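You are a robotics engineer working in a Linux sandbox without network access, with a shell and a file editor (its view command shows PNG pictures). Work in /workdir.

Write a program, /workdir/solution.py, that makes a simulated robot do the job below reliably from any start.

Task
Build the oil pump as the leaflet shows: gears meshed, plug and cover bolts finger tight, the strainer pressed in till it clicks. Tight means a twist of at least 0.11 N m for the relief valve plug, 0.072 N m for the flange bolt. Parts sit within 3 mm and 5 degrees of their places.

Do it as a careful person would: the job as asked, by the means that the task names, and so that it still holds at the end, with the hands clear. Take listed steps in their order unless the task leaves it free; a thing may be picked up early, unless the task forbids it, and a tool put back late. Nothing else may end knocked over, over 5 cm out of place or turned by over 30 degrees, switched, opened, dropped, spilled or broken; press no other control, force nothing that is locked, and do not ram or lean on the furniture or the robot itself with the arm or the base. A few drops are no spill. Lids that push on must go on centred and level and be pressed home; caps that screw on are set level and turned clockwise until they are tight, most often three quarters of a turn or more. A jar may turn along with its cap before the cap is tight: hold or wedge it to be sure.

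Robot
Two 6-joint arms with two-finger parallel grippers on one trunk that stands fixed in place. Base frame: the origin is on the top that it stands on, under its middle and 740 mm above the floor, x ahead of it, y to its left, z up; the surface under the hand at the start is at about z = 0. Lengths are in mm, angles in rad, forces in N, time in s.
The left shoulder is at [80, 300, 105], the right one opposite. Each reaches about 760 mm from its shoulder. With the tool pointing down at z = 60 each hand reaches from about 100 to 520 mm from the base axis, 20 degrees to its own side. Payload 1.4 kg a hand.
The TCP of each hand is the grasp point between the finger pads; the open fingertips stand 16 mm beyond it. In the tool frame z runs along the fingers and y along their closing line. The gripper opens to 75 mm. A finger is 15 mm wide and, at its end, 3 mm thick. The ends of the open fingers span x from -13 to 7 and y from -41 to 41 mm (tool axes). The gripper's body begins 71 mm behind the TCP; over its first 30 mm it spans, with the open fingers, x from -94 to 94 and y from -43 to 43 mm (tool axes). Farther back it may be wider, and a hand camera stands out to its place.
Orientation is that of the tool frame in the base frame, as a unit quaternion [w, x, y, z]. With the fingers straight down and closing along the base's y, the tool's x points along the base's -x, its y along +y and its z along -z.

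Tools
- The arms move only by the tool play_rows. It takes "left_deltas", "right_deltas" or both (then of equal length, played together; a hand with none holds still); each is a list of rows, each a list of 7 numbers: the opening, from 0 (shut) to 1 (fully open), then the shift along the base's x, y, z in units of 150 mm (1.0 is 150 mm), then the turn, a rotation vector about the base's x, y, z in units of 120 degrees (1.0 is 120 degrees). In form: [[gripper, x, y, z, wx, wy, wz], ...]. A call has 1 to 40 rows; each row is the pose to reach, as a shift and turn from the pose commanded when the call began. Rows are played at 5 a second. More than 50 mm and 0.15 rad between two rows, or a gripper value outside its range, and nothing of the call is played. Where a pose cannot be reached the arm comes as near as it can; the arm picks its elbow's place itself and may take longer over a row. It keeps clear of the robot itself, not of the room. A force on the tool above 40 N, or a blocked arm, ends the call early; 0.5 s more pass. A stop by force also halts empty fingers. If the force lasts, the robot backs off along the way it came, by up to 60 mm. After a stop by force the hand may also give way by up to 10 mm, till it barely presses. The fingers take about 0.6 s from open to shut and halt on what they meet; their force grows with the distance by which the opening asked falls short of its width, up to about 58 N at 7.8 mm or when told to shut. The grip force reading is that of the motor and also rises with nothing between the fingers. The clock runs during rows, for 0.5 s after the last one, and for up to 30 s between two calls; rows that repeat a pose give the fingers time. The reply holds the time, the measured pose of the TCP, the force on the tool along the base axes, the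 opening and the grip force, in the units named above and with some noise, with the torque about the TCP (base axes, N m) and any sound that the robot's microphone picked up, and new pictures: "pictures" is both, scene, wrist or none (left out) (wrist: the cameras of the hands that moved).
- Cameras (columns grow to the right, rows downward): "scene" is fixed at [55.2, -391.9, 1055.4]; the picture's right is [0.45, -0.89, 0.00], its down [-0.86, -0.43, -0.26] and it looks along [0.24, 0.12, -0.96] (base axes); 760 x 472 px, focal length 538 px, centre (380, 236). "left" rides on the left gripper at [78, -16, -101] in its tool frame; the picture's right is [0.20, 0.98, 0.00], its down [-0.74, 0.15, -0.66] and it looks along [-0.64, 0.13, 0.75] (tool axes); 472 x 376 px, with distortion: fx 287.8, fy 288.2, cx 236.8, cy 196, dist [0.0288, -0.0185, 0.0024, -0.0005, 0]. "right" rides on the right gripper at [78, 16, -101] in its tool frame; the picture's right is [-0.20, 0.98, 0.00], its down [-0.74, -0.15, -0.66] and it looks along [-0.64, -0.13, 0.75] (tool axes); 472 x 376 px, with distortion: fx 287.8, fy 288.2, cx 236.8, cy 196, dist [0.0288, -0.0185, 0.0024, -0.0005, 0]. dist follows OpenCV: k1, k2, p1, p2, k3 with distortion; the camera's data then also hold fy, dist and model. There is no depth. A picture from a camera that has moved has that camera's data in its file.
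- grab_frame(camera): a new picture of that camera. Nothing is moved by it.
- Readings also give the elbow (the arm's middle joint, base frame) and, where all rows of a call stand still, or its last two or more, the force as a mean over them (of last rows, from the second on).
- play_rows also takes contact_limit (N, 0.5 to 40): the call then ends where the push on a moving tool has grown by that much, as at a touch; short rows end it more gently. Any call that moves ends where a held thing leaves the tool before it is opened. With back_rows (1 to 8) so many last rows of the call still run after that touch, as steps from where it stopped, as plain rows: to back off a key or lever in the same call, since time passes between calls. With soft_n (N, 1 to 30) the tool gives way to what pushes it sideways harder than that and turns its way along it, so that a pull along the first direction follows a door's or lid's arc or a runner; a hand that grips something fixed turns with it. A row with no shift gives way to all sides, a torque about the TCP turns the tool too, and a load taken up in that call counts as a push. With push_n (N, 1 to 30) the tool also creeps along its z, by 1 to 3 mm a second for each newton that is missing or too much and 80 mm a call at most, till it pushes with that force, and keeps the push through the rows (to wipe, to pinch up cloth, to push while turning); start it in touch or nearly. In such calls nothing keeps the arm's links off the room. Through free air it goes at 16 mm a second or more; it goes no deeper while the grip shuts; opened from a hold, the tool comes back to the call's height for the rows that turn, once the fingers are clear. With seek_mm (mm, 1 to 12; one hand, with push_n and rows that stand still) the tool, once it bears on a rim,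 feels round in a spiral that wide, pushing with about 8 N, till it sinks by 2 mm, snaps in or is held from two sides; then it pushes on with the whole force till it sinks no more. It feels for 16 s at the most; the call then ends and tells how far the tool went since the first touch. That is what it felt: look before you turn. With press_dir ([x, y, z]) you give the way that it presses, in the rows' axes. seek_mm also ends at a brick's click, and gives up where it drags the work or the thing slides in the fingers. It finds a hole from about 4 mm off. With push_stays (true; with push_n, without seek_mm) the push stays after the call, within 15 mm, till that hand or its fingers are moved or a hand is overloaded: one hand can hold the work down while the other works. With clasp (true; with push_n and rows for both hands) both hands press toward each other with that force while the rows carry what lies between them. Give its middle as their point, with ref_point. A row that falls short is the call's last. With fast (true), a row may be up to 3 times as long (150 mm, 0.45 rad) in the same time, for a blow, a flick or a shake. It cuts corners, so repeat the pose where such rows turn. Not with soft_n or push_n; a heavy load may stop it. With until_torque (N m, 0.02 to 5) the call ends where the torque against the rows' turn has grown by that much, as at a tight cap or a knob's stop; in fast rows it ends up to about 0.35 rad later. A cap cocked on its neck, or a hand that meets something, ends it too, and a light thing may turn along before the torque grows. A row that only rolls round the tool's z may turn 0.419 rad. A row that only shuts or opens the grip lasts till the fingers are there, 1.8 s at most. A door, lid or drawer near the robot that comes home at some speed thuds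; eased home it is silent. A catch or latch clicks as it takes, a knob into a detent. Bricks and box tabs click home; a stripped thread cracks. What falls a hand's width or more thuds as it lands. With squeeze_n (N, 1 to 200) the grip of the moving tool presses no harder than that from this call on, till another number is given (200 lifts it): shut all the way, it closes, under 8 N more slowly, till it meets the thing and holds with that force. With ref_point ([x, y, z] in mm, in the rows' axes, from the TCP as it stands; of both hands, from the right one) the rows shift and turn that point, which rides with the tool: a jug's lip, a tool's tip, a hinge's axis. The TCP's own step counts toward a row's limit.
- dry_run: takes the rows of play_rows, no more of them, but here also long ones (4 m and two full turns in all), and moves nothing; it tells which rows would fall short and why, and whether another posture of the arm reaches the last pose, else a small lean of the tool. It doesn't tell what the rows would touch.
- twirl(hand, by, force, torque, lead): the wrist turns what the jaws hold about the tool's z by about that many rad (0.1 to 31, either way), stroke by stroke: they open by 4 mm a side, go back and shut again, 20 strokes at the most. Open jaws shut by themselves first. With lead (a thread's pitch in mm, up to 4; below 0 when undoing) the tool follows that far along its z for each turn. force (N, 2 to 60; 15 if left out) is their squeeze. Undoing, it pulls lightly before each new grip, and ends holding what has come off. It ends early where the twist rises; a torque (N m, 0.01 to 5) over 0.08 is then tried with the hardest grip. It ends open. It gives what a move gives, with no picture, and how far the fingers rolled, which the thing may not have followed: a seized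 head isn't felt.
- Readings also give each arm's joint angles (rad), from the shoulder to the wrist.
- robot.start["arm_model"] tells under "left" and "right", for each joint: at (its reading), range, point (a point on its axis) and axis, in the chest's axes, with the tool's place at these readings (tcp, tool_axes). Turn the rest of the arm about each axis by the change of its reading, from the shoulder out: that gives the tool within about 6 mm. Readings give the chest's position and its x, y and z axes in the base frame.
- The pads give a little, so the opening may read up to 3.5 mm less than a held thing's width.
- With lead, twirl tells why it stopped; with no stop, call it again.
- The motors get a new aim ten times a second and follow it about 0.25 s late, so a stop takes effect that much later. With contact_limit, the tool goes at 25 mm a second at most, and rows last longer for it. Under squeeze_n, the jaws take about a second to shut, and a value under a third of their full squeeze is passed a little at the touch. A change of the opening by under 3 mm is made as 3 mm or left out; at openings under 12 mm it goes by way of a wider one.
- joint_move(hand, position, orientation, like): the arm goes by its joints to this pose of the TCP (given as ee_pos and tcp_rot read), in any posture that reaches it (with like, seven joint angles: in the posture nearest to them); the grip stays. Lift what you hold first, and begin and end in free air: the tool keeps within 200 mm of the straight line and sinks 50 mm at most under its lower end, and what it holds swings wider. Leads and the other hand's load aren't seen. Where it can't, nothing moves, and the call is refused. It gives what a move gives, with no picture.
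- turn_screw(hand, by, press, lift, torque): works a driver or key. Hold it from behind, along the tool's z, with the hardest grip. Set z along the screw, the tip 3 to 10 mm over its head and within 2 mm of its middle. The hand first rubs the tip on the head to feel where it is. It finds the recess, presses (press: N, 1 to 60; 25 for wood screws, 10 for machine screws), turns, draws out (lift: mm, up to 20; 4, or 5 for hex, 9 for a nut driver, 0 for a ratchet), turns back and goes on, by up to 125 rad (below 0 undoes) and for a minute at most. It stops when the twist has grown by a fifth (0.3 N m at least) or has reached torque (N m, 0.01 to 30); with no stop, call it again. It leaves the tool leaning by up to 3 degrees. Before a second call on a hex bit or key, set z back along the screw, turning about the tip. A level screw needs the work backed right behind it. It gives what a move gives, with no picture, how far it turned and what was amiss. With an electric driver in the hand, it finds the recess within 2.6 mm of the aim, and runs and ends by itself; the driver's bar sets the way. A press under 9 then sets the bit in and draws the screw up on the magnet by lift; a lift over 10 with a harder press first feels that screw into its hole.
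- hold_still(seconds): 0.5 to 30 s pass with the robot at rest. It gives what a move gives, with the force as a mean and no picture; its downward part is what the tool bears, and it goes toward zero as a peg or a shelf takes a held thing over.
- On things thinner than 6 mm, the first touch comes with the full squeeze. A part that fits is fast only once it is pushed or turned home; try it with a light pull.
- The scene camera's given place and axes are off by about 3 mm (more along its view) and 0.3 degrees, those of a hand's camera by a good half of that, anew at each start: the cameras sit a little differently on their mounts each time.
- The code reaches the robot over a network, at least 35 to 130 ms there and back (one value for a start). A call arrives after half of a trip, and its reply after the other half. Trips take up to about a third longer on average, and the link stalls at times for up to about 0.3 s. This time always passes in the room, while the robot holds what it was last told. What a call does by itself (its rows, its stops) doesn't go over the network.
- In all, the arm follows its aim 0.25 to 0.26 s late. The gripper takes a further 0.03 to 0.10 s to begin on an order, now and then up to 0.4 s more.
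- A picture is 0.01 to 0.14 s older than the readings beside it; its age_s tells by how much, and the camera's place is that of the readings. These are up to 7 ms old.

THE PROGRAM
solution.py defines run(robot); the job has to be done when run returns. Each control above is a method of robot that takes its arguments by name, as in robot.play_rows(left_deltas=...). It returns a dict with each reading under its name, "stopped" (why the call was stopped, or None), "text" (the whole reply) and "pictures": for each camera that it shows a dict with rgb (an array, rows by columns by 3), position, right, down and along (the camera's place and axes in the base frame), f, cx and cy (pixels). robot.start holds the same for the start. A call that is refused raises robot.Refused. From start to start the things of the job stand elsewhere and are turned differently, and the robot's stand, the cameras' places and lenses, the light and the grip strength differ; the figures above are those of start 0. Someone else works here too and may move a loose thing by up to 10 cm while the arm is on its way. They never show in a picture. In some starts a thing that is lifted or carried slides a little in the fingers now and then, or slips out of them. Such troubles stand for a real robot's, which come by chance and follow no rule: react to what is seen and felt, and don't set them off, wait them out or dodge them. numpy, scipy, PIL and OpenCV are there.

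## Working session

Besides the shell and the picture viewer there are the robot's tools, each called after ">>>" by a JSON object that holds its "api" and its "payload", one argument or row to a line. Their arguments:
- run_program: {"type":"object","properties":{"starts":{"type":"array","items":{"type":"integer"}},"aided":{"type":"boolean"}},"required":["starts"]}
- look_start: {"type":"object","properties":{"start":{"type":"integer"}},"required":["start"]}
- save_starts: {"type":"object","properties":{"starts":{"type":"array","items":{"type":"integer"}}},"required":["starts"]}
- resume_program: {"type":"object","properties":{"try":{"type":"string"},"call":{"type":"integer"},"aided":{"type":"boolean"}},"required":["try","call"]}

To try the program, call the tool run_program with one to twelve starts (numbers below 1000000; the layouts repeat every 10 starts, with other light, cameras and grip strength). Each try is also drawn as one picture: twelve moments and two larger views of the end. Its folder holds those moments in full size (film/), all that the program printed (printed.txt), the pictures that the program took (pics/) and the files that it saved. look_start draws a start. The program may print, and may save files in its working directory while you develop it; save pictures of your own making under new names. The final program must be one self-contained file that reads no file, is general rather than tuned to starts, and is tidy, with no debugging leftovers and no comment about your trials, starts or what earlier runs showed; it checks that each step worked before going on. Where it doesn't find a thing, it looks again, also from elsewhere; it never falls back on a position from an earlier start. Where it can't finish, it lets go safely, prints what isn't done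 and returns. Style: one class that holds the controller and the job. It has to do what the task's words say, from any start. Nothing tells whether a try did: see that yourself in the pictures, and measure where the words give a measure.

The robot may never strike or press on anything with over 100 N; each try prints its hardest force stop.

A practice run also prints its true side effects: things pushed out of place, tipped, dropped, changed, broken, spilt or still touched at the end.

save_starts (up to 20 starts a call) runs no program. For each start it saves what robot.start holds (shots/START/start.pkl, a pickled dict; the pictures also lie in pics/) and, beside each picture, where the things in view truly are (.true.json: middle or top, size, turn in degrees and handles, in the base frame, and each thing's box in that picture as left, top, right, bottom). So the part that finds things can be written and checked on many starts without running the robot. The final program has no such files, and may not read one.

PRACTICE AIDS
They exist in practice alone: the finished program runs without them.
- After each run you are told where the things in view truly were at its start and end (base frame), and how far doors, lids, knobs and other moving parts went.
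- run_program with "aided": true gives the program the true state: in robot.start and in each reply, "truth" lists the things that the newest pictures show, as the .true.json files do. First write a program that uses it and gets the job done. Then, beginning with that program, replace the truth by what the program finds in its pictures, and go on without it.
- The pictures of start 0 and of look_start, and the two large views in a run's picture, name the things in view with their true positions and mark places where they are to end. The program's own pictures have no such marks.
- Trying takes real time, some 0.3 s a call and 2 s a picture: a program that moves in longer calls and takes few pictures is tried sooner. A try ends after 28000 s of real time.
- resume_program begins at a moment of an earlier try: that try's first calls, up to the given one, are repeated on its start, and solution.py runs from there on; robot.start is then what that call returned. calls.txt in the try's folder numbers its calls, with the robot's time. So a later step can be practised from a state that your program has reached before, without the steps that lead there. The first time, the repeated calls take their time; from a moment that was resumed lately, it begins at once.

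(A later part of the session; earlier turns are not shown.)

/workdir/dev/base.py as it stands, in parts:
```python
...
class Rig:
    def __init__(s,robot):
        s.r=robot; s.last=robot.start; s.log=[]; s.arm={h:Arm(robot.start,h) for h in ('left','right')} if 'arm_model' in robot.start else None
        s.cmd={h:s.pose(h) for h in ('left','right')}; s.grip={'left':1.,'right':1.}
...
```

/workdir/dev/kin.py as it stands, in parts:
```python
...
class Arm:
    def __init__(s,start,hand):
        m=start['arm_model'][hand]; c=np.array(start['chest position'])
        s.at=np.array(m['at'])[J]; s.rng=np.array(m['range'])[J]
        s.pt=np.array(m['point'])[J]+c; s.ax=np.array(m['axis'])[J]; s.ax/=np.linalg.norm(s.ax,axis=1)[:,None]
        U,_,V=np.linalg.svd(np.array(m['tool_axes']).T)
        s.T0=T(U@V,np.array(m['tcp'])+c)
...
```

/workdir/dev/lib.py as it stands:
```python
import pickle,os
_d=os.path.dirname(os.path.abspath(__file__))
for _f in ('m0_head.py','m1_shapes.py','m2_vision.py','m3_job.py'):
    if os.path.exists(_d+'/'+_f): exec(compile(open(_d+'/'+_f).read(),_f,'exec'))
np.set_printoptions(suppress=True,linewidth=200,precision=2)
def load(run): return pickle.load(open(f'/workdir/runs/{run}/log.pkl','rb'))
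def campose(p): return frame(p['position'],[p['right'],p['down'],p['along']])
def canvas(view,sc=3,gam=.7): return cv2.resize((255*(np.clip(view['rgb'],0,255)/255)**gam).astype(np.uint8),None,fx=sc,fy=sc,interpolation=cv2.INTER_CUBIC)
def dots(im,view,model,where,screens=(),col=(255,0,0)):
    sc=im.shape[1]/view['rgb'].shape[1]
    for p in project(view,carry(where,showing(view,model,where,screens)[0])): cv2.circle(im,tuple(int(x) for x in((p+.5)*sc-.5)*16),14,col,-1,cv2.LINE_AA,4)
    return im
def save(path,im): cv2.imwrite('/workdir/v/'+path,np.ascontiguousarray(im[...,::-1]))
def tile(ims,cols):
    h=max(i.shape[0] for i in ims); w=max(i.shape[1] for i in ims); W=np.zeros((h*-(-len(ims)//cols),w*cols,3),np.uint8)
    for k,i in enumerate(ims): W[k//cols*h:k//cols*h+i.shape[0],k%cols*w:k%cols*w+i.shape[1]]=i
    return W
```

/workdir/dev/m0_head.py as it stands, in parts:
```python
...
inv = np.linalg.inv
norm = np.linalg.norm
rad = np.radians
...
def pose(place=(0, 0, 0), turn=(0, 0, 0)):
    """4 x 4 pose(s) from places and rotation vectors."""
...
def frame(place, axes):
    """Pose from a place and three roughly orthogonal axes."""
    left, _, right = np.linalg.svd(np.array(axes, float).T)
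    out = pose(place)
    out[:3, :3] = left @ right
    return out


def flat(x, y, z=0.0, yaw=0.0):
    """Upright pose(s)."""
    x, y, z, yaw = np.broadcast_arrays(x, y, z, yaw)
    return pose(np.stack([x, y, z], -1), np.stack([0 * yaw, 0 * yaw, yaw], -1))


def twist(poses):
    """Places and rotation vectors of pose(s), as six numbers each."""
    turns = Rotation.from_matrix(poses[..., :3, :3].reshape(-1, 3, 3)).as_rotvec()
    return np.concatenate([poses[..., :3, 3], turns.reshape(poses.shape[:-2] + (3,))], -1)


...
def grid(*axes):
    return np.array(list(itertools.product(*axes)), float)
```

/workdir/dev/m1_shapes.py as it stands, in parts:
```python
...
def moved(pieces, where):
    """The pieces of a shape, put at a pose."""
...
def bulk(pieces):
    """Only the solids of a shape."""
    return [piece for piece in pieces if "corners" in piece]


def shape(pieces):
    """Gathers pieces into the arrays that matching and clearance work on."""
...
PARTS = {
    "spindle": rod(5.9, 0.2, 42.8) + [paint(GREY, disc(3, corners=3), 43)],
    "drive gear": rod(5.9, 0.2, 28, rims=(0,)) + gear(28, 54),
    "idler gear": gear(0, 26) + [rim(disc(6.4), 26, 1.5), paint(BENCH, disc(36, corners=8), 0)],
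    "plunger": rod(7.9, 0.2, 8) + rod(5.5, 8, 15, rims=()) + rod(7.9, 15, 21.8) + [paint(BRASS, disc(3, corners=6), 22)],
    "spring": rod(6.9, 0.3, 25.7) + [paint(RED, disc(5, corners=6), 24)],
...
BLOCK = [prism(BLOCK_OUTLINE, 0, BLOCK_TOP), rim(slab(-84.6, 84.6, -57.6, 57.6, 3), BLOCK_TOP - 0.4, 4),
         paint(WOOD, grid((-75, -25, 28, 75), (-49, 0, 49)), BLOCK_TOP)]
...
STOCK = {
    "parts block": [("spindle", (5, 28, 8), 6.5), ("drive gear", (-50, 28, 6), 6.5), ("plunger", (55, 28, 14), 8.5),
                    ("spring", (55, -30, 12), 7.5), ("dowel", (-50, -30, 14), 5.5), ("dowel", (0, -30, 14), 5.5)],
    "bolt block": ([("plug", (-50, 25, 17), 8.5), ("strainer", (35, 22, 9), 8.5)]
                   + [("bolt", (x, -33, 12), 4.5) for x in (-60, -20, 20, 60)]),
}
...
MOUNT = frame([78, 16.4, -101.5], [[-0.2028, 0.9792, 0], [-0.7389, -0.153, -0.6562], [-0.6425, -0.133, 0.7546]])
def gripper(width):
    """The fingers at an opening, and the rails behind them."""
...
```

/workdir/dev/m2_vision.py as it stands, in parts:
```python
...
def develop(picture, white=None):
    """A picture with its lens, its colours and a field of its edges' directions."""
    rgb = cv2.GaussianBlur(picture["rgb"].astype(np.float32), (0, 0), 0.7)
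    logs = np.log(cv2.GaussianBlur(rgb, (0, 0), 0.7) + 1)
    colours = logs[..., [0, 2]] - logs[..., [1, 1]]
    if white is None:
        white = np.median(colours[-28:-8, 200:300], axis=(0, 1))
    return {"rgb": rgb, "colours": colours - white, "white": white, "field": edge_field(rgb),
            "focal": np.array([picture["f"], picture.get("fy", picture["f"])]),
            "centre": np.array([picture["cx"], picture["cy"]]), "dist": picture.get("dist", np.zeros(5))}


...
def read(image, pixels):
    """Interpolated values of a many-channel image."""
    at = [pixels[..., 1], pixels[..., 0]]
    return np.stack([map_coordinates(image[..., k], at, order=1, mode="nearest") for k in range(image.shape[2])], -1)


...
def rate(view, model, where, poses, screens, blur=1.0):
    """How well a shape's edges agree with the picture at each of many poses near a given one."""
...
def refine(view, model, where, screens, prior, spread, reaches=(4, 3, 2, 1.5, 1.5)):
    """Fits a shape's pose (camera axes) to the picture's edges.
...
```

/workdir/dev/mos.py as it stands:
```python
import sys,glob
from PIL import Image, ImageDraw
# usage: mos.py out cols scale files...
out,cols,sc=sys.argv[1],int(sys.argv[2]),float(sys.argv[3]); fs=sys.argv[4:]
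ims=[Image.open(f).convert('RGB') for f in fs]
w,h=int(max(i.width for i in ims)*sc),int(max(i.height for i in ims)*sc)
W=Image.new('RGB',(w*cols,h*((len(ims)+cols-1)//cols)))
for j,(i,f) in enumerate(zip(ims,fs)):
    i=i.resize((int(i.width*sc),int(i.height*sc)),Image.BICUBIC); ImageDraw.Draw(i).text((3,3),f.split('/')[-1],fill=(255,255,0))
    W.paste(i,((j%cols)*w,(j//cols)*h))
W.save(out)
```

View /workdir/v/a.png

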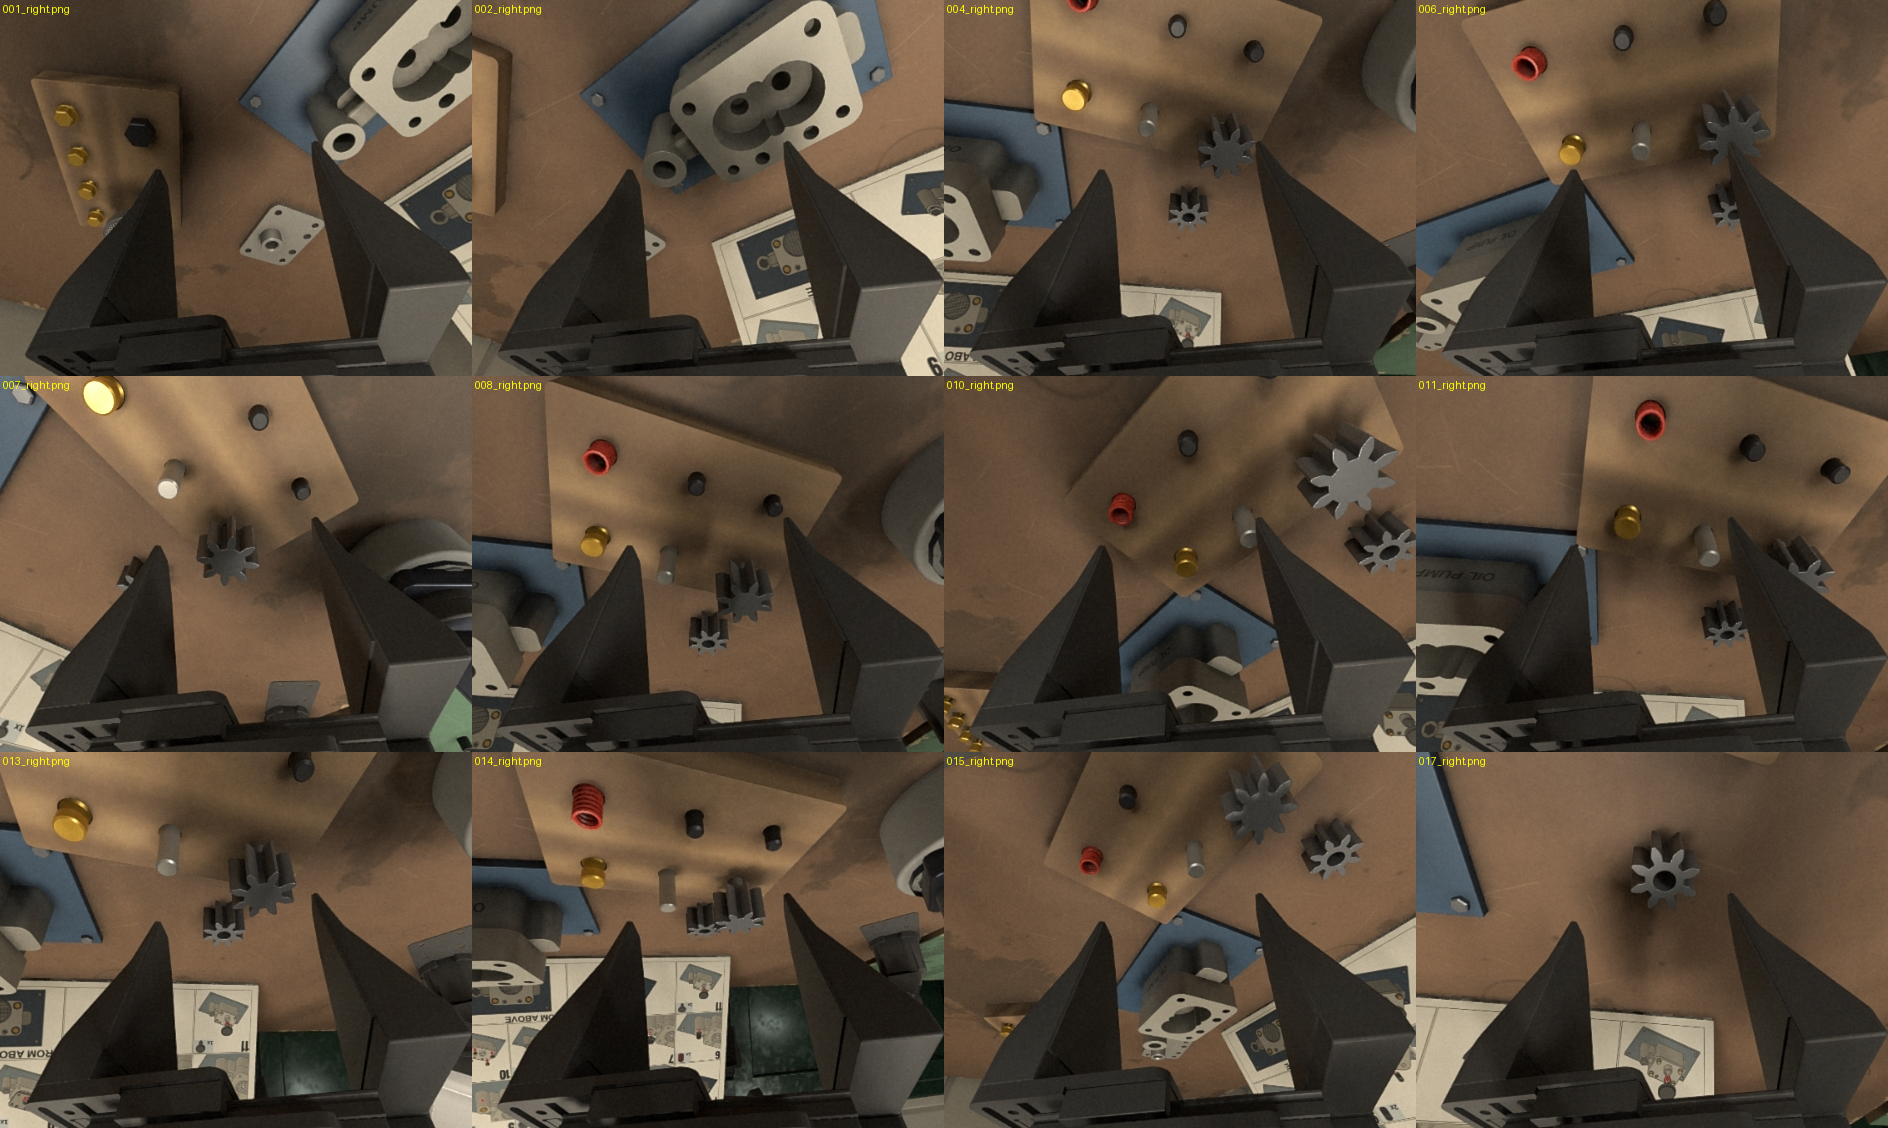

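View /workdir/v/leaf.png

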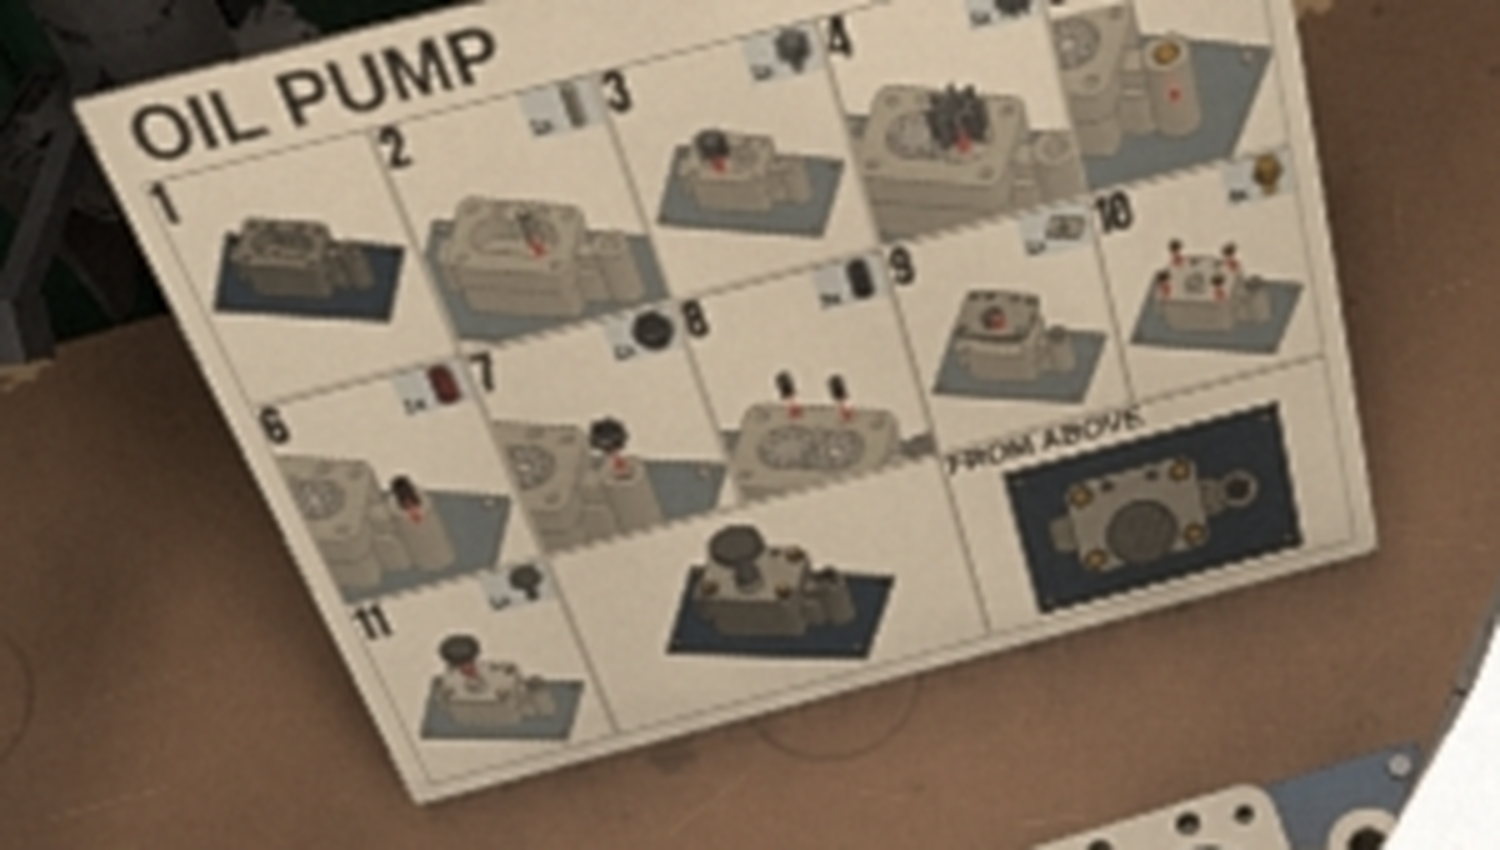

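```bash
cd /workdir; python3 dev/mos.py v/a.png 4 1 $(ls runs/005_start0/pics/*right.png | sed -n 14,26p); python3 - <<'E'
import pickle
st,log=pickle.load(open(f'/workdir/runs/005_start0/log.pkl','rb'))
for t in st['truth']: print(t)
for i in (3,16,21):
    print(log[i][1]); 
    for t in log[i][3]['truth']: print('  ',t)
E
```

```text
{'name': 'idler spindle', 'centre': [186.0, -94.0, 30.0], 'size': [12.0, 12.0, 43.0], 'yaw': -53.0, 'tilt': 0, 'foot_top_z': [8.0, 51.0]}
{'name': 'drive gear', 'centre': [153.0, -50.0, 33.0], 'size': [40.0, 40.0, 54.0], 'yaw': -53.0, 'tilt': 0, 'foot_top_z': [6.0, 60.0]}
{'name': 'idler gear', 'centre': [225.0, 8.0, 13.0], 'size': [40.0, 40.0, 26.0], 'yaw': -65.0, 'tilt': 0, 'foot_top_z': [0.0, 26.0]}
{'name': 'relief plunger', 'centre': [216.0, -134.0, 25.0], 'size': [16.0, 16.0, 22.0], 'yaw': -53.0, 'tilt': 0, 'foot_top_z': [14.0, 36.0]}
{'name': 'relief spring', 'centre': [170.0, -169.0, 25.0], 'size': [14.0, 14.0, 26.0], 'yaw': -53.0, 'tilt': 0, 'foot_top_z': [12.0, 38.0]}
{'name': 'pump cover', 'centre': [601.0, -254.0, 13.0], 'size': [104.0, 80.0, 26.0], 'yaw': -34.0, 'tilt': 0, 'foot_top_z': [0.0, 26.0]}
{'name': 'dowel', 'centre': [107.0, -85.0, 24.0], 'size': [10.0, 10.0, 20.0], 'yaw': -53.0, 'tilt': 0, 'foot_top_z': [14.0, 34.0]}
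{'name': 'dowel', 'centre': [137.0, -125.0, 24.0], 'size': [10.0, 10.0, 20.0], 'yaw': -53.0, 'tilt': 0, 'foot_top_z': [14.0, 34.0]}
{'name': 'relief valve plug', 'centre': [411.0, -375.0, 27.0], 'size': [22.0, 25.0, 20.0], 'yaw': -14.0, 'tilt': 0, 'foot_top_z': [17.0, 37.0]}
{'name': 'oil strainer', 'centre': [493.0, -398.0, 44.0], 'size': [57.0, 57.0, 70.0], 'yaw': -14.0, 'tilt': 0, 'foot_top_z': [9.0, 79.0]}
{'name': 'flange bolt', 'centre': [387.0, -428.0, 25.0], 'size': [17.0, 17.0, 26.0], 'yaw': -14.0, 'tilt': 0, 'foot_top_z': [12.0, 38.0]}
{'name': 'flange bolt', 'centre': [426.0, -438.0, 25.0], 'size': [17.0, 17.0, 26.0], 'yaw': 3.0, 'tilt': 0, 'foot_top_z': [12.0, 38.0]}
{'name': 'flange bolt', 'centre': [465.0, -448.0, 25.0], 'size': [17.0, 17.0, 26.0], 'yaw': 20.0, 'tilt': 0, 'foot_top_z': [12.0, 38.0]}
{'name': 'flange bolt', 'centre': [504.0, -457.0, 25.0], 'size': [17.0, 17.0, 26.0], 'yaw': 37.0, 'tilt': 0, 'foot_top_z': [12.0, 38.0]}
{'name': 'bolt block', 'centre': [453.0, -411.0, 11.0], 'size': [170.0, 116.0, 22.0], 'yaw': -14.0, 'tilt': 0, 'foot_top_z': [0.0, 22.0]}
{'name': 'pump leaflet', 'centre': [499.0, 80.0, 133.0], 'size': [420.0, 193.0, 265.0], 'yaw': -47.0, 'tilt': 0, 'foot_top_z': [0.0, 265.0]}
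b0
   {'name': 'idler spindle', 'centre': [186.0, -94.0, 30.0], 'size': [12.0, 12.0, 43.0], 'yaw': -53.0, 'tilt': 0, 'foot_top_z': [8.0, 51.0]}
   {'name': 'drive gear', 'centre': [153.0, -50.0, 33.0], 'size': [40.0, 40.0, 54.0], 'yaw': -53.0, 'tilt': 0, 'foot_top_z': [6.0, 60.0]}
   {'name': 'idler gear', 'centre': [225.0, 8.0, 13.0], 'size': [40.0, 40.0, 26.0], 'yaw': -65.0, 'tilt': 0, 'foot_top_z': [0.0, 26.0]}
   {'name': 'relief plunger', 'centre': [216.0, -134.0, 25.0], 'size': [16.0, 16.0, 22.0], 'yaw': -53.0, 'tilt': 0, 'foot_top_z': [14.0, 36.0]}
   {'name': 'relief spring', 'centre': [170.0, -169.0, 25.0], 'size': [14.0, 14.0, 26.0], 'yaw': -53.0, 'tilt': 0, 'foot_top_z': [12.0, 38.0]}
   {'name': 'dowel', 'centre': [107.0, -85.0, 24.0], 'size': [10.0, 10.0, 20.0], 'yaw': -53.0, 'tilt': 0, 'foot_top_z': [14.0, 34.0]}
   {'name': 'dowel', 'centre': [137.0, -125.0, 24.0], 'size': [10.0, 10.0, 20.0], 'yaw': -53.0, 'tilt': 0, 'foot_top_z': [14.0, 34.0]}
   {'name': 'relief valve plug', 'centre': [411.0, -375.0, 27.0], 'size': [22.0, 25.0, 20.0], 'yaw': -14.0, 'tilt': 0, 'foot_top_z': [17.0, 37.0]}
   {'name': 'oil strainer', 'centre': [493.0, -398.0, 44.0], 'size': [57.0, 57.0, 70.0], 'yaw': -14.0, 'tilt': 0, 'foot_top_z': [9.0, 79.0]}
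   {'name': 'flange bolt', 'centre': [387.0, -428.0, 25.0], 'size': [17.0, 17.0, 26.0], 'yaw': -14.0, 'tilt': 0, 'foot_top_z': [12.0, 38.0]}
   {'name': 'flange bolt', 'centre': [426.0, -438.0, 25.0], 'size': [17.0, 17.0, 26.0], 'yaw': 3.0, 'tilt': 0, 'foot_top_z': [12.0, 38.0]}
   {'name': 'flange bolt', 'centre': [465.0, -448.0, 25.0], 'size': [17.0, 17.0, 26.0], 'yaw': 20.0, 'tilt': 0, 'foot_top_z': [12.0, 38.0]}
   {'name': 'flange bolt', 'centre': [504.0, -457.0, 25.0], 'size': [17.0, 17.0, 26.0], 'yaw': 37.0, 'tilt': 0, 'foot_top_z': [12.0, 38.0]}
   {'name': 'wide parts block', 'centre': [161.0, -107.0, 11.0], 'size': [170.0, 116.0, 22.0], 'yaw': -53.0, 'tilt': 0, 'foot_top_z': [0.0, 22.0]}
   {'name': 'pump leaflet', 'centre': [499.0, 80.0, 133.0], 'size': [420.0, 193.0, 265.0], 'yaw': -47.0, 'tilt': 0, 'foot_top_z': [0.0, 265.0]}
   {'name': 'bolt block', 'centre': [453.0, -411.0, 11.0], 'size': [170.0, 116.0, 22.0], 'yaw': -14.0, 'tilt': 0, 'foot_top_z': [0.0, 22.0]}
c0
   {'name': 'idler spindle', 'centre': [186.0, -94.0, 30.0], 'size': [12.0, 12.0, 43.0], 'yaw': -53.0, 'tilt': 0, 'foot_top_z': [8.0, 51.0]}
   {'name': 'drive gear', 'centre': [153.0, -50.0, 33.0], 'size': [40.0, 40.0, 54.0], 'yaw': -53.0, 'tilt': 0, 'foot_top_z': [6.0, 60.0]}
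   {'name': 'idler gear', 'centre': [225.0, 8.0, 13.0], 'size': [40.0, 40.0, 26.0], 'yaw': -65.0, 'tilt': 0, 'foot_top_z': [0.0, 26.0]}
   {'name': 'relief plunger', 'centre': [216.0, -134.0, 25.0], 'size': [16.0, 16.0, 22.0], 'yaw': -53.0, 'tilt': 0, 'foot_top_z': [14.0, 36.0]}
   {'name': 'relief spring', 'centre': [170.0, -169.0, 25.0], 'size': [14.0, 14.0, 26.0], 'yaw': -53.0, 'tilt': 0, 'foot_top_z': [12.0, 38.0]}
   {'name': 'pump cover', 'centre': [601.0, -254.0, 13.0], 'size': [104.0, 80.0, 26.0], 'yaw': -34.0, 'tilt': 0, 'foot_top_z': [0.0, 26.0]}
   {'name': 'dowel', 'centre': [107.0, -85.0, 24.0], 'size': [10.0, 10.0, 20.0], 'yaw': -53.0, 'tilt': 0, 'foot_top_z': [14.0, 34.0]}
   {'name': 'dowel', 'centre': [137.0, -125.0, 24.0], 'size': [10.0, 10.0, 20.0], 'yaw': -53.0, 'tilt': 0, 'foot_top_z': [14.0, 34.0]}
   {'name': 'relief valve plug', 'centre': [411.0, -375.0, 27.0], 'size': [22.0, 25.0, 20.0], 'yaw': -14.0, 'tilt': 0, 'foot_top_z': [17.0, 37.0]}
   {'name': 'oil strainer', 'centre': [493.0, -398.0, 44.0], 'size': [57.0, 57.0, 70.0], 'yaw': -14.0, 'tilt': 0, 'foot_top_z': [9.0, 79.0]}
   {'name': 'flange bolt', 'centre': [387.0, -428.0, 25.0], 'size': [17.0, 17.0, 26.0], 'yaw': -14.0, 'tilt': 0, 'foot_top_z': [12.0, 38.0]}
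   {'name': 'flange bolt', 'centre': [426.0, -438.0, 25.0], 'size': [17.0, 17.0, 26.0], 'yaw': 3.0, 'tilt': 0, 'foot_top_z': [12.0, 38.0]}
   {'name': 'flange bolt', 'centre': [465.0, -448.0, 25.0], 'size': [17.0, 17.0, 26.0], 'yaw': 20.0, 'tilt': 0, 'foot_top_z': [12.0, 38.0]}
   {'name': 'flange bolt', 'centre': [504.0, -457.0, 25.0], 'size': [17.0, 17.0, 26.0], 'yaw': 37.0, 'tilt': 0, 'foot_top_z': [12.0, 38.0]}
   {'name': 'bolt block', 'centre': [453.0, -411.0, 11.0], 'size': [170.0, 116.0, 22.0], 'yaw': -14.0, 'tilt': 0, 'foot_top_z': [0.0, 22.0]}
   {'name': 'pump leaflet', 'centre': [499.0, 80.0, 133.0], 'size': [420.0, 193.0, 265.0], 'yaw': -47.0, 'tilt': 0, 'foot_top_z': [0.0, 265.0]}
k0
   {'name': 'idler spindle', 'centre': [186.0, -94.0, 30.0], 'size': [12.0, 12.0, 43.0], 'yaw': -53.0, 'tilt': 0, 'foot_top_z': [8.0, 51.0]}
   {'name': 'drive gear', 'centre': [153.0, -50.0, 33.0], 'size': [40.0, 40.0, 54.0], 'yaw': -53.0, 'tilt': 0, 'foot_top_z': [6.0, 60.0]}
   {'name': 'idler gear', 'centre': [225.0, 8.0, 13.0], 'size': [40.0, 40.0, 26.0], 'yaw': -65.0, 'tilt': 0, 'foot_top_z': [0.0, 26.0]}
   {'name': 'relief plunger', 'centre': [216.0, -134.0, 25.0], 'size': [16.0, 16.0, 22.0], 'yaw': -53.0, 'tilt': 0, 'foot_top_z': [14.0, 36.0]}
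   {'name': 'relief spring', 'centre': [170.0, -169.0, 25.0], 'size': [14.0, 14.0, 26.0], 'yaw': -53.0, 'tilt': 0, 'foot_top_z': [12.0, 38.0]}
   {'name': 'pump cover', 'centre': [601.0, -254.0, 13.0], 'size': [104.0, 80.0, 26.0], 'yaw': -34.0, 'tilt': 0, 'foot_top_z': [0.0, 26.0]}
   {'name': 'dowel', 'centre': [107.0, -85.0, 24.0], 'size': [10.0, 10.0, 20.0], 'yaw': -53.0, 'tilt': 0, 'foot_top_z': [14.0, 34.0]}
   {'name': 'dowel', 'centre': [137.0, -125.0, 24.0], 'size': [10.0, 10.0, 20.0], 'yaw': -53.0, 'tilt': 0, 'foot_top_z': [14.0, 34.0]}
   {'name': 'relief valve plug', 'centre': [411.0, -375.0, 27.0], 'size': [22.0, 25.0, 20.0], 'yaw': -14.0, 'tilt': 0, 'foot_top_z': [17.0, 37.0]}
   {'name': 'oil strainer', 'centre': [493.0, -398.0, 44.0], 'size': [57.0, 57.0, 70.0], 'yaw': -14.0, 'tilt': 0, 'foot_top_z': [9.0, 79.0]}
   {'name': 'flange bolt', 'centre': [387.0, -428.0, 25.0], 'size': [17.0, 17.0, 26.0], 'yaw': -14.0, 'tilt': 0, 'foot_top_z': [12.0, 38.0]}
   {'name': 'flange bolt', 'centre': [426.0, -438.0, 25.0], 'size': [17.0, 17.0, 26.0], 'yaw': 3.0, 'tilt': 0, 'foot_top_z': [12.0, 38.0]}
   {'name': 'flange bolt', 'centre': [465.0, -448.0, 25.0], 'size': [17.0, 17.0, 26.0], 'yaw': 20.0, 'tilt': 0, 'foot_top_z': [12.0, 38.0]}
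   {'name': 'flange bolt', 'centre': [504.0, -457.0, 25.0], 'size': [17.0, 17.0, 26.0], 'yaw': 37.0, 'tilt': 0, 'foot_top_z': [12.0, 38.0]}
   {'name': 'bolt block', 'centre': [453.0, -411.0, 11.0], 'size': [170.0, 116.0, 22.0], 'yaw': -14.0, 'tilt': 0, 'foot_top_z': [0.0, 22.0]}
   {'name': 'pump leaflet', 'centre': [499.0, 80.0, 133.0], 'size': [420.0, 193.0, 265.0], 'yaw': -47.0, 'tilt': 0, 'foot_top_z': [0.0, 265.0]}
```

View /workdir/v/a.png

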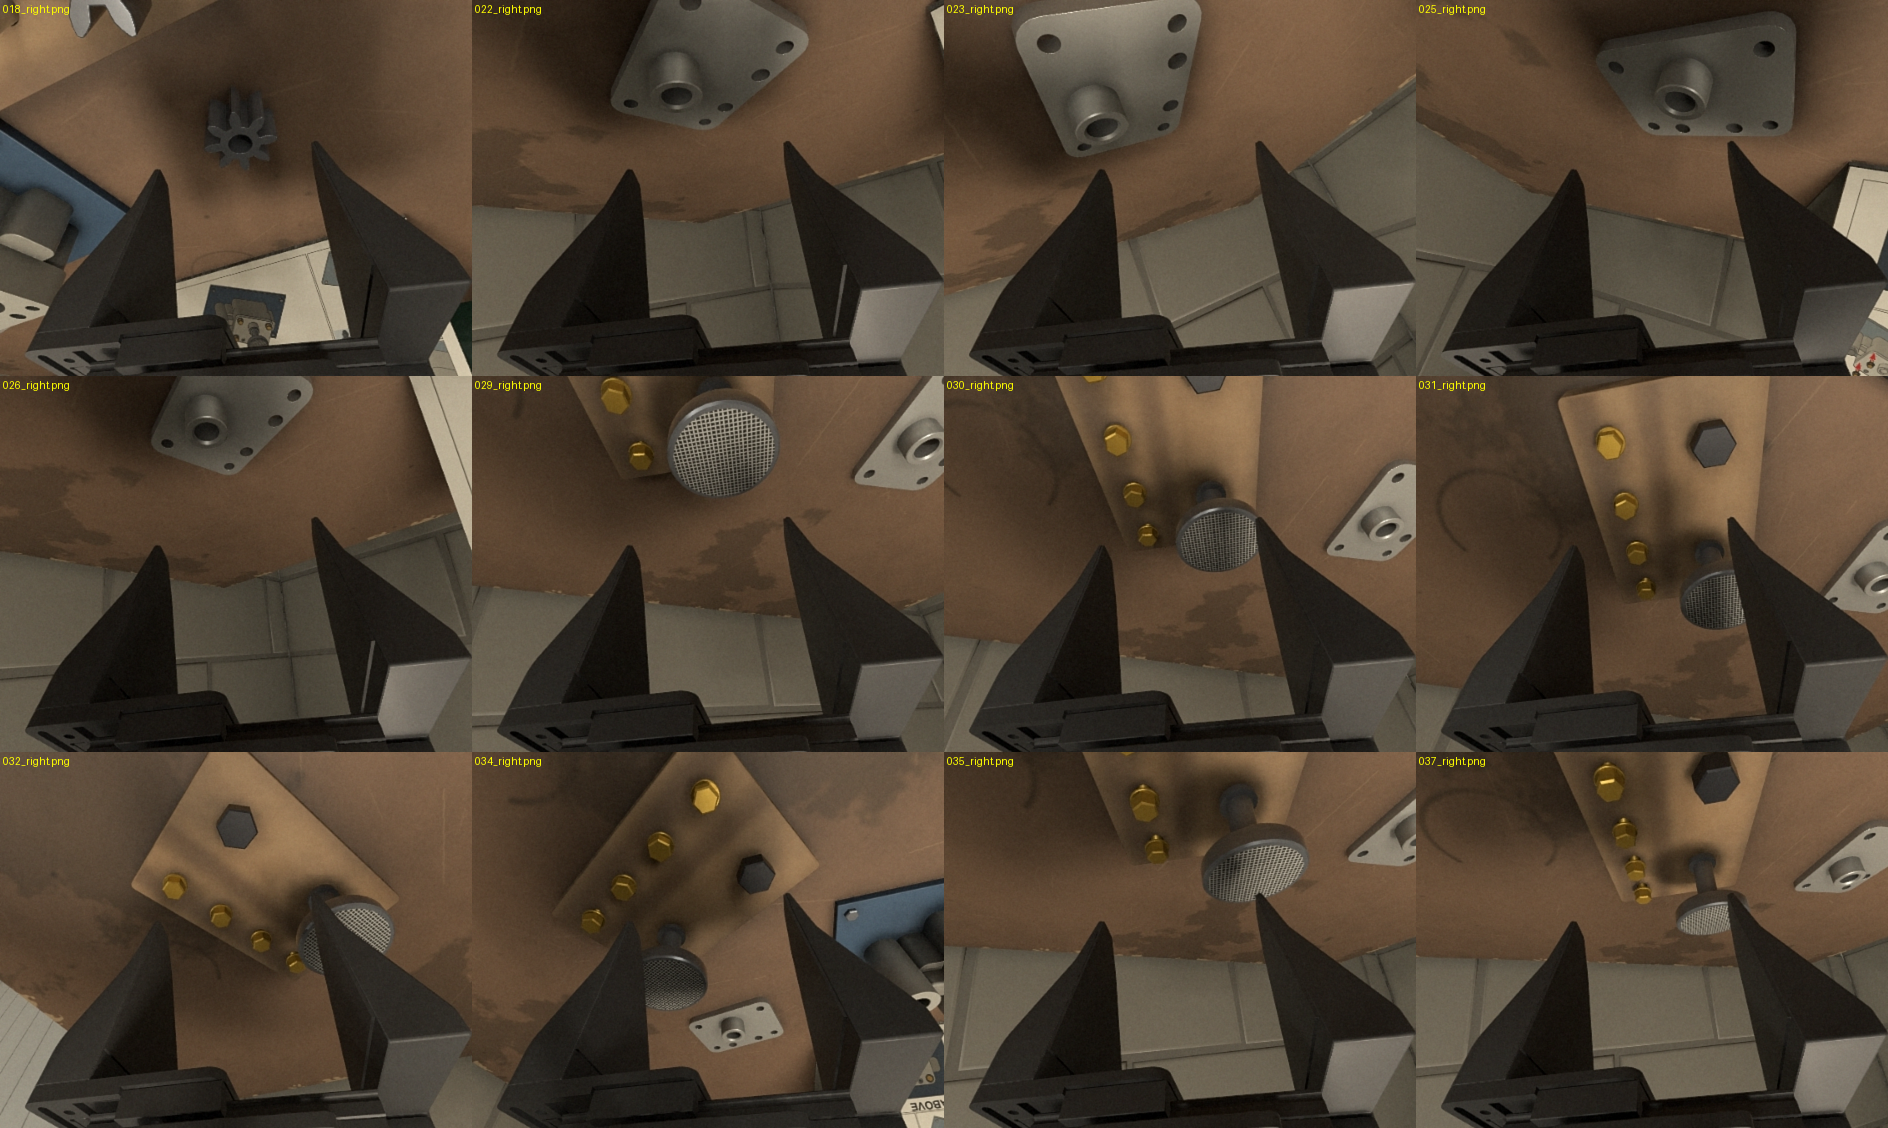

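```bash
cd /workdir/dev; cat > m3_arm.py <<'E'

# ---------------------------------------------------------------- the arm

JOINTS = [0, 1, 3, 4, 5, 6]
LEVER = np.array([1, 1, 1, 200, 200, 200.0])


def chain_of(start, hand):
    model, chest = start["arm_model"][hand], np.array(start["chest position"])
    axes = np.array(model["axis"])[JOINTS]
    low, high = np.array(model["range"])[JOINTS].T
    return {"at": np.array(model["at"])[JOINTS], "low": low + 0.03, "high": high - 0.03,
            "points": np.array(model["point"])[JOINTS] + chest, "axes": axes / norm(axes, axis=1)[:, None],
            "tool": frame(model["tcp"] + chest, model["tool_axes"])}


def forward(chain, angles):
    """The tool's pose(s) at joint angles, their Jacobians and the joints' places."""
    angles = np.asarray(angles, float)
    link, points, axes = pose(np.zeros(angles.shape[:-1] + (3,))), [], []
    for k, (point, axis) in enumerate(zip(chain["points"], chain["axes"])):
        points.append(link[..., :3, :3] @ point + link[..., :3, 3])
        axes.append(link[..., :3, :3] @ axis)
        link = link @ pose(point, axis * (angles[..., k, None] - chain["at"][k])) @ pose(-point)
    tool, points, axes = link @ chain["tool"], np.stack(points, -2), np.stack(axes, -2)
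    columns = np.concatenate([np.cross(axes, tool[..., None, :3, 3] - points), axes], -1)
    return tool, np.swapaxes(columns, -1, -2), points


def difference(goal, now):
    """Shift and turn, in base axes, from pose(s) to pose(s)."""
    return np.concatenate([goal[..., :3, 3] - now[..., :3, 3], twist(goal @ inv(now))[..., 3:]], -1)


def inverse(chain, goals, seed, offsets=0.0):
    """Joint readings that bring the tool to the goal(s), and by how much they miss."""
    angles = np.broadcast_to(seed, goals.shape[:-2] + (6,))
    for _ in range(40):
        tool, jacobian, _ = forward(chain, angles + offsets)
        error, jacobian = difference(goals, tool) * LEVER, jacobian * LEVER[:, None]
        if abs(error).max() < 0.01:
            break
        turned = np.swapaxes(jacobian, -1, -2)
        step = np.linalg.solve(turned @ jacobian + 30 * np.eye(6), turned @ error[..., None])[..., 0]
        step /= np.maximum(1, abs(step).max(-1, keepdims=True) / 0.4)
        angles = np.clip(angles + step, chain["low"], chain["high"])
    return angles, norm(error, axis=-1)


def heading(yaw, lean=0.0):
    """Tool orientation(s): fingers down, the camera behind them as seen along `yaw`, leaning out that way."""
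    yaw, lean = np.broadcast_arrays(yaw, lean)
    return flat(0, 0, 0, yaw) @ pose(turn=np.stack([0 * lean, np.pi - lean, 0 * lean], -1))
E
sed -i "s/'m2_vision.py','m3_job.py'/'m2_vision.py','m3_arm.py','m4_job.py'/" lib.py
python3 - <<'E'
import re
s=open('/workdir/dev/m2_vision.py').read()
s=s.replace("colours[-28:-8, 200:300]","colours[225:265, 365:400]")
open('/workdir/dev/m2_vision.py','w').write(s)
E
cat >> lib.py <<'E'
def angles_of(ch,r):
    return inverse(ch,campose(r['pictures']['right'])@inv(MOUNT),np.array(r['right_joint angles'])[JOINTS])[0]
OFF0=rad([0,-.5,1.1,-.6,-1.55,-4.6]); M0=MOUNT.copy(); M0[:3,3]=[81.8,17.5,-102.5]
def views_of(run,off=OFF0,M=M0):
    st,log=load(run); ch=chain_of(st,'right'); V={}
    for n,tag,k,r,c in log:
        if r.get('pictures') and 'right' in r['pictures'] and 'right_ee_pos' in r:
            v=develop(r['pictures']['right']); v['q']=angles_of(ch,r); v['camera']=pose([0,0,-4])@forward(ch,v['q']+off)[0]@M
            v['screens']=[(shape(bulk(gripper(r['right_gripper_width']))),inv(M))]; V[tag]=v
    return st,V
E
cat > t2.py <<'E'
from lib import *
import time
st,V=views_of('005_start0')
tr={}
for t in log_truth if 0 else st['truth']: tr.setdefault(t['name'],[]).append(t)
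PB=flat(161,-107,0,rad(-53)); KB=flat(453,-411,0,rad(-14)); CO=flat(601,-254,0,rad(-34)); ID=flat(225,8,0,rad(-65))
def full(name): 
    p=list(BLOCK)
    for n,at,r in STOCK[name]: p+=moved(PARTS[n],pose(at))
    return shape(p)
ims=[]; fits={}
for tag,v in V.items():
    if tag in('up','r0'): continue
    S,W=(shape(PARTS['idler gear']),ID) if tag in('b9','b10') else (full('parts block'),PB) if tag[0]=='b' else (shape(PARTS['cover']),CO) if tag[0]=='c' else (full('bolt block'),KB)
    P=inv(v['camera'])@W; G=grid(np.arange(-15,15.1,2.5),np.arange(-15,15.1,2.5),[-4,0,4],np.arange(-.35,.35,.06) if W is ID else [-.03,0,.03]); G=P@flat(*G.T)
    t=time.time(); s=rate(v,S,P,G,v['screens'],1.5); F,q,n=refine(v,S,G[s.argmax()],v['screens'],P,[10,10,5,.015,.015,.3]); print(tag,twist(inv(P)@F)*[1,1,1,57,57,57],round(q,2),n,round(time.time()-t,2))
    fits[tag]=F; ims.append(dots(canvas(v,2),v,S,F,v['screens'])[:560])
pickle.dump(fits,open('fits.pkl','wb'))
save('a.png',tile([ims[i] for i in(0,3,4,6,9,10)],2)); save('b.png',tile([ims[i] for i in(12,13,15,17,19,20)],2))
E
python3 t2.py
```

```text
b0 [-3.42 -2.65 -5.72  1.16  0.93 -0.45] 0.51 403 0.14
b1 [-3.45 -4.27 -3.88  0.75  1.54  0.29] 0.49 407 0.16
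b2 [-3.96 -1.09 -5.68  3.    2.49  0.38] 0.51 367 0.13
b3 [-2.41 -2.86 -6.75  0.69  1.06 -0.16] 0.54 444 0.15
b4 [-4.1  -4.87 -4.77 -0.23  0.38  0.11] 0.44 377 0.14
b5 [-4.48 -2.99 -5.65  1.84  2.9   0.33] 0.58 344 0.12
b6 [-3.5  -0.7  -6.34  0.77  1.18  0.22] 0.56 353 0.13
b7 [-3.51 -1.35 -6.99  0.51  0.71  0.19] 0.58 455 0.16
b8 [-4.33 -4.53 -5.33 -0.51  0.47 -0.2 ] 0.45 404 0.13
b9 [  1.03  -6.97   4.06   0.33   0.64 -12.78] 0.42 197 0.31
b10 [-3.08 -2.45 -4.46  0.52  0.06  1.23] 0.35 200 0.32
c0 [-1.79 -1.12 -5.07  1.09  0.72  1.68] 0.62 265 0.07
c1 [-1.54  1.35 -6.43  0.34 -0.16  0.38] 0.76 269 0.07
c2 [-1.81  2.22 -6.8   0.09 -0.74  0.83] 0.72 302 0.08
c3 [-4.21 -2.22 -4.27  1.2   1.1   1.14] 0.68 241 0.12
k0 [-2.24  1.69 -6.67 -0.17  1.42  0.85] 0.63 409 0.16
k1 [-3.42  0.81 -5.2   0.28  1.7   0.16] 0.6 549 0.16
k2 [-2.98 -0.11 -7.87  0.13 -0.04  0.36] 0.64 665 0.19
k3 [-3.43  0.95 -7.27  0.28  0.04  0.2 ] 0.65 622 0.17
k4 [-2.63  0.43 -5.63 -1.37  1.58  1.05] 0.58 682 0.18
k5 [ 0.34 -0.54 -6.26 -0.16 -0.29 -0.25] 0.59 454 0.15
k6 [ 0.08 -1.03 -7.89 -0.35 -0.39  0.17] 0.64 708 0.2
```

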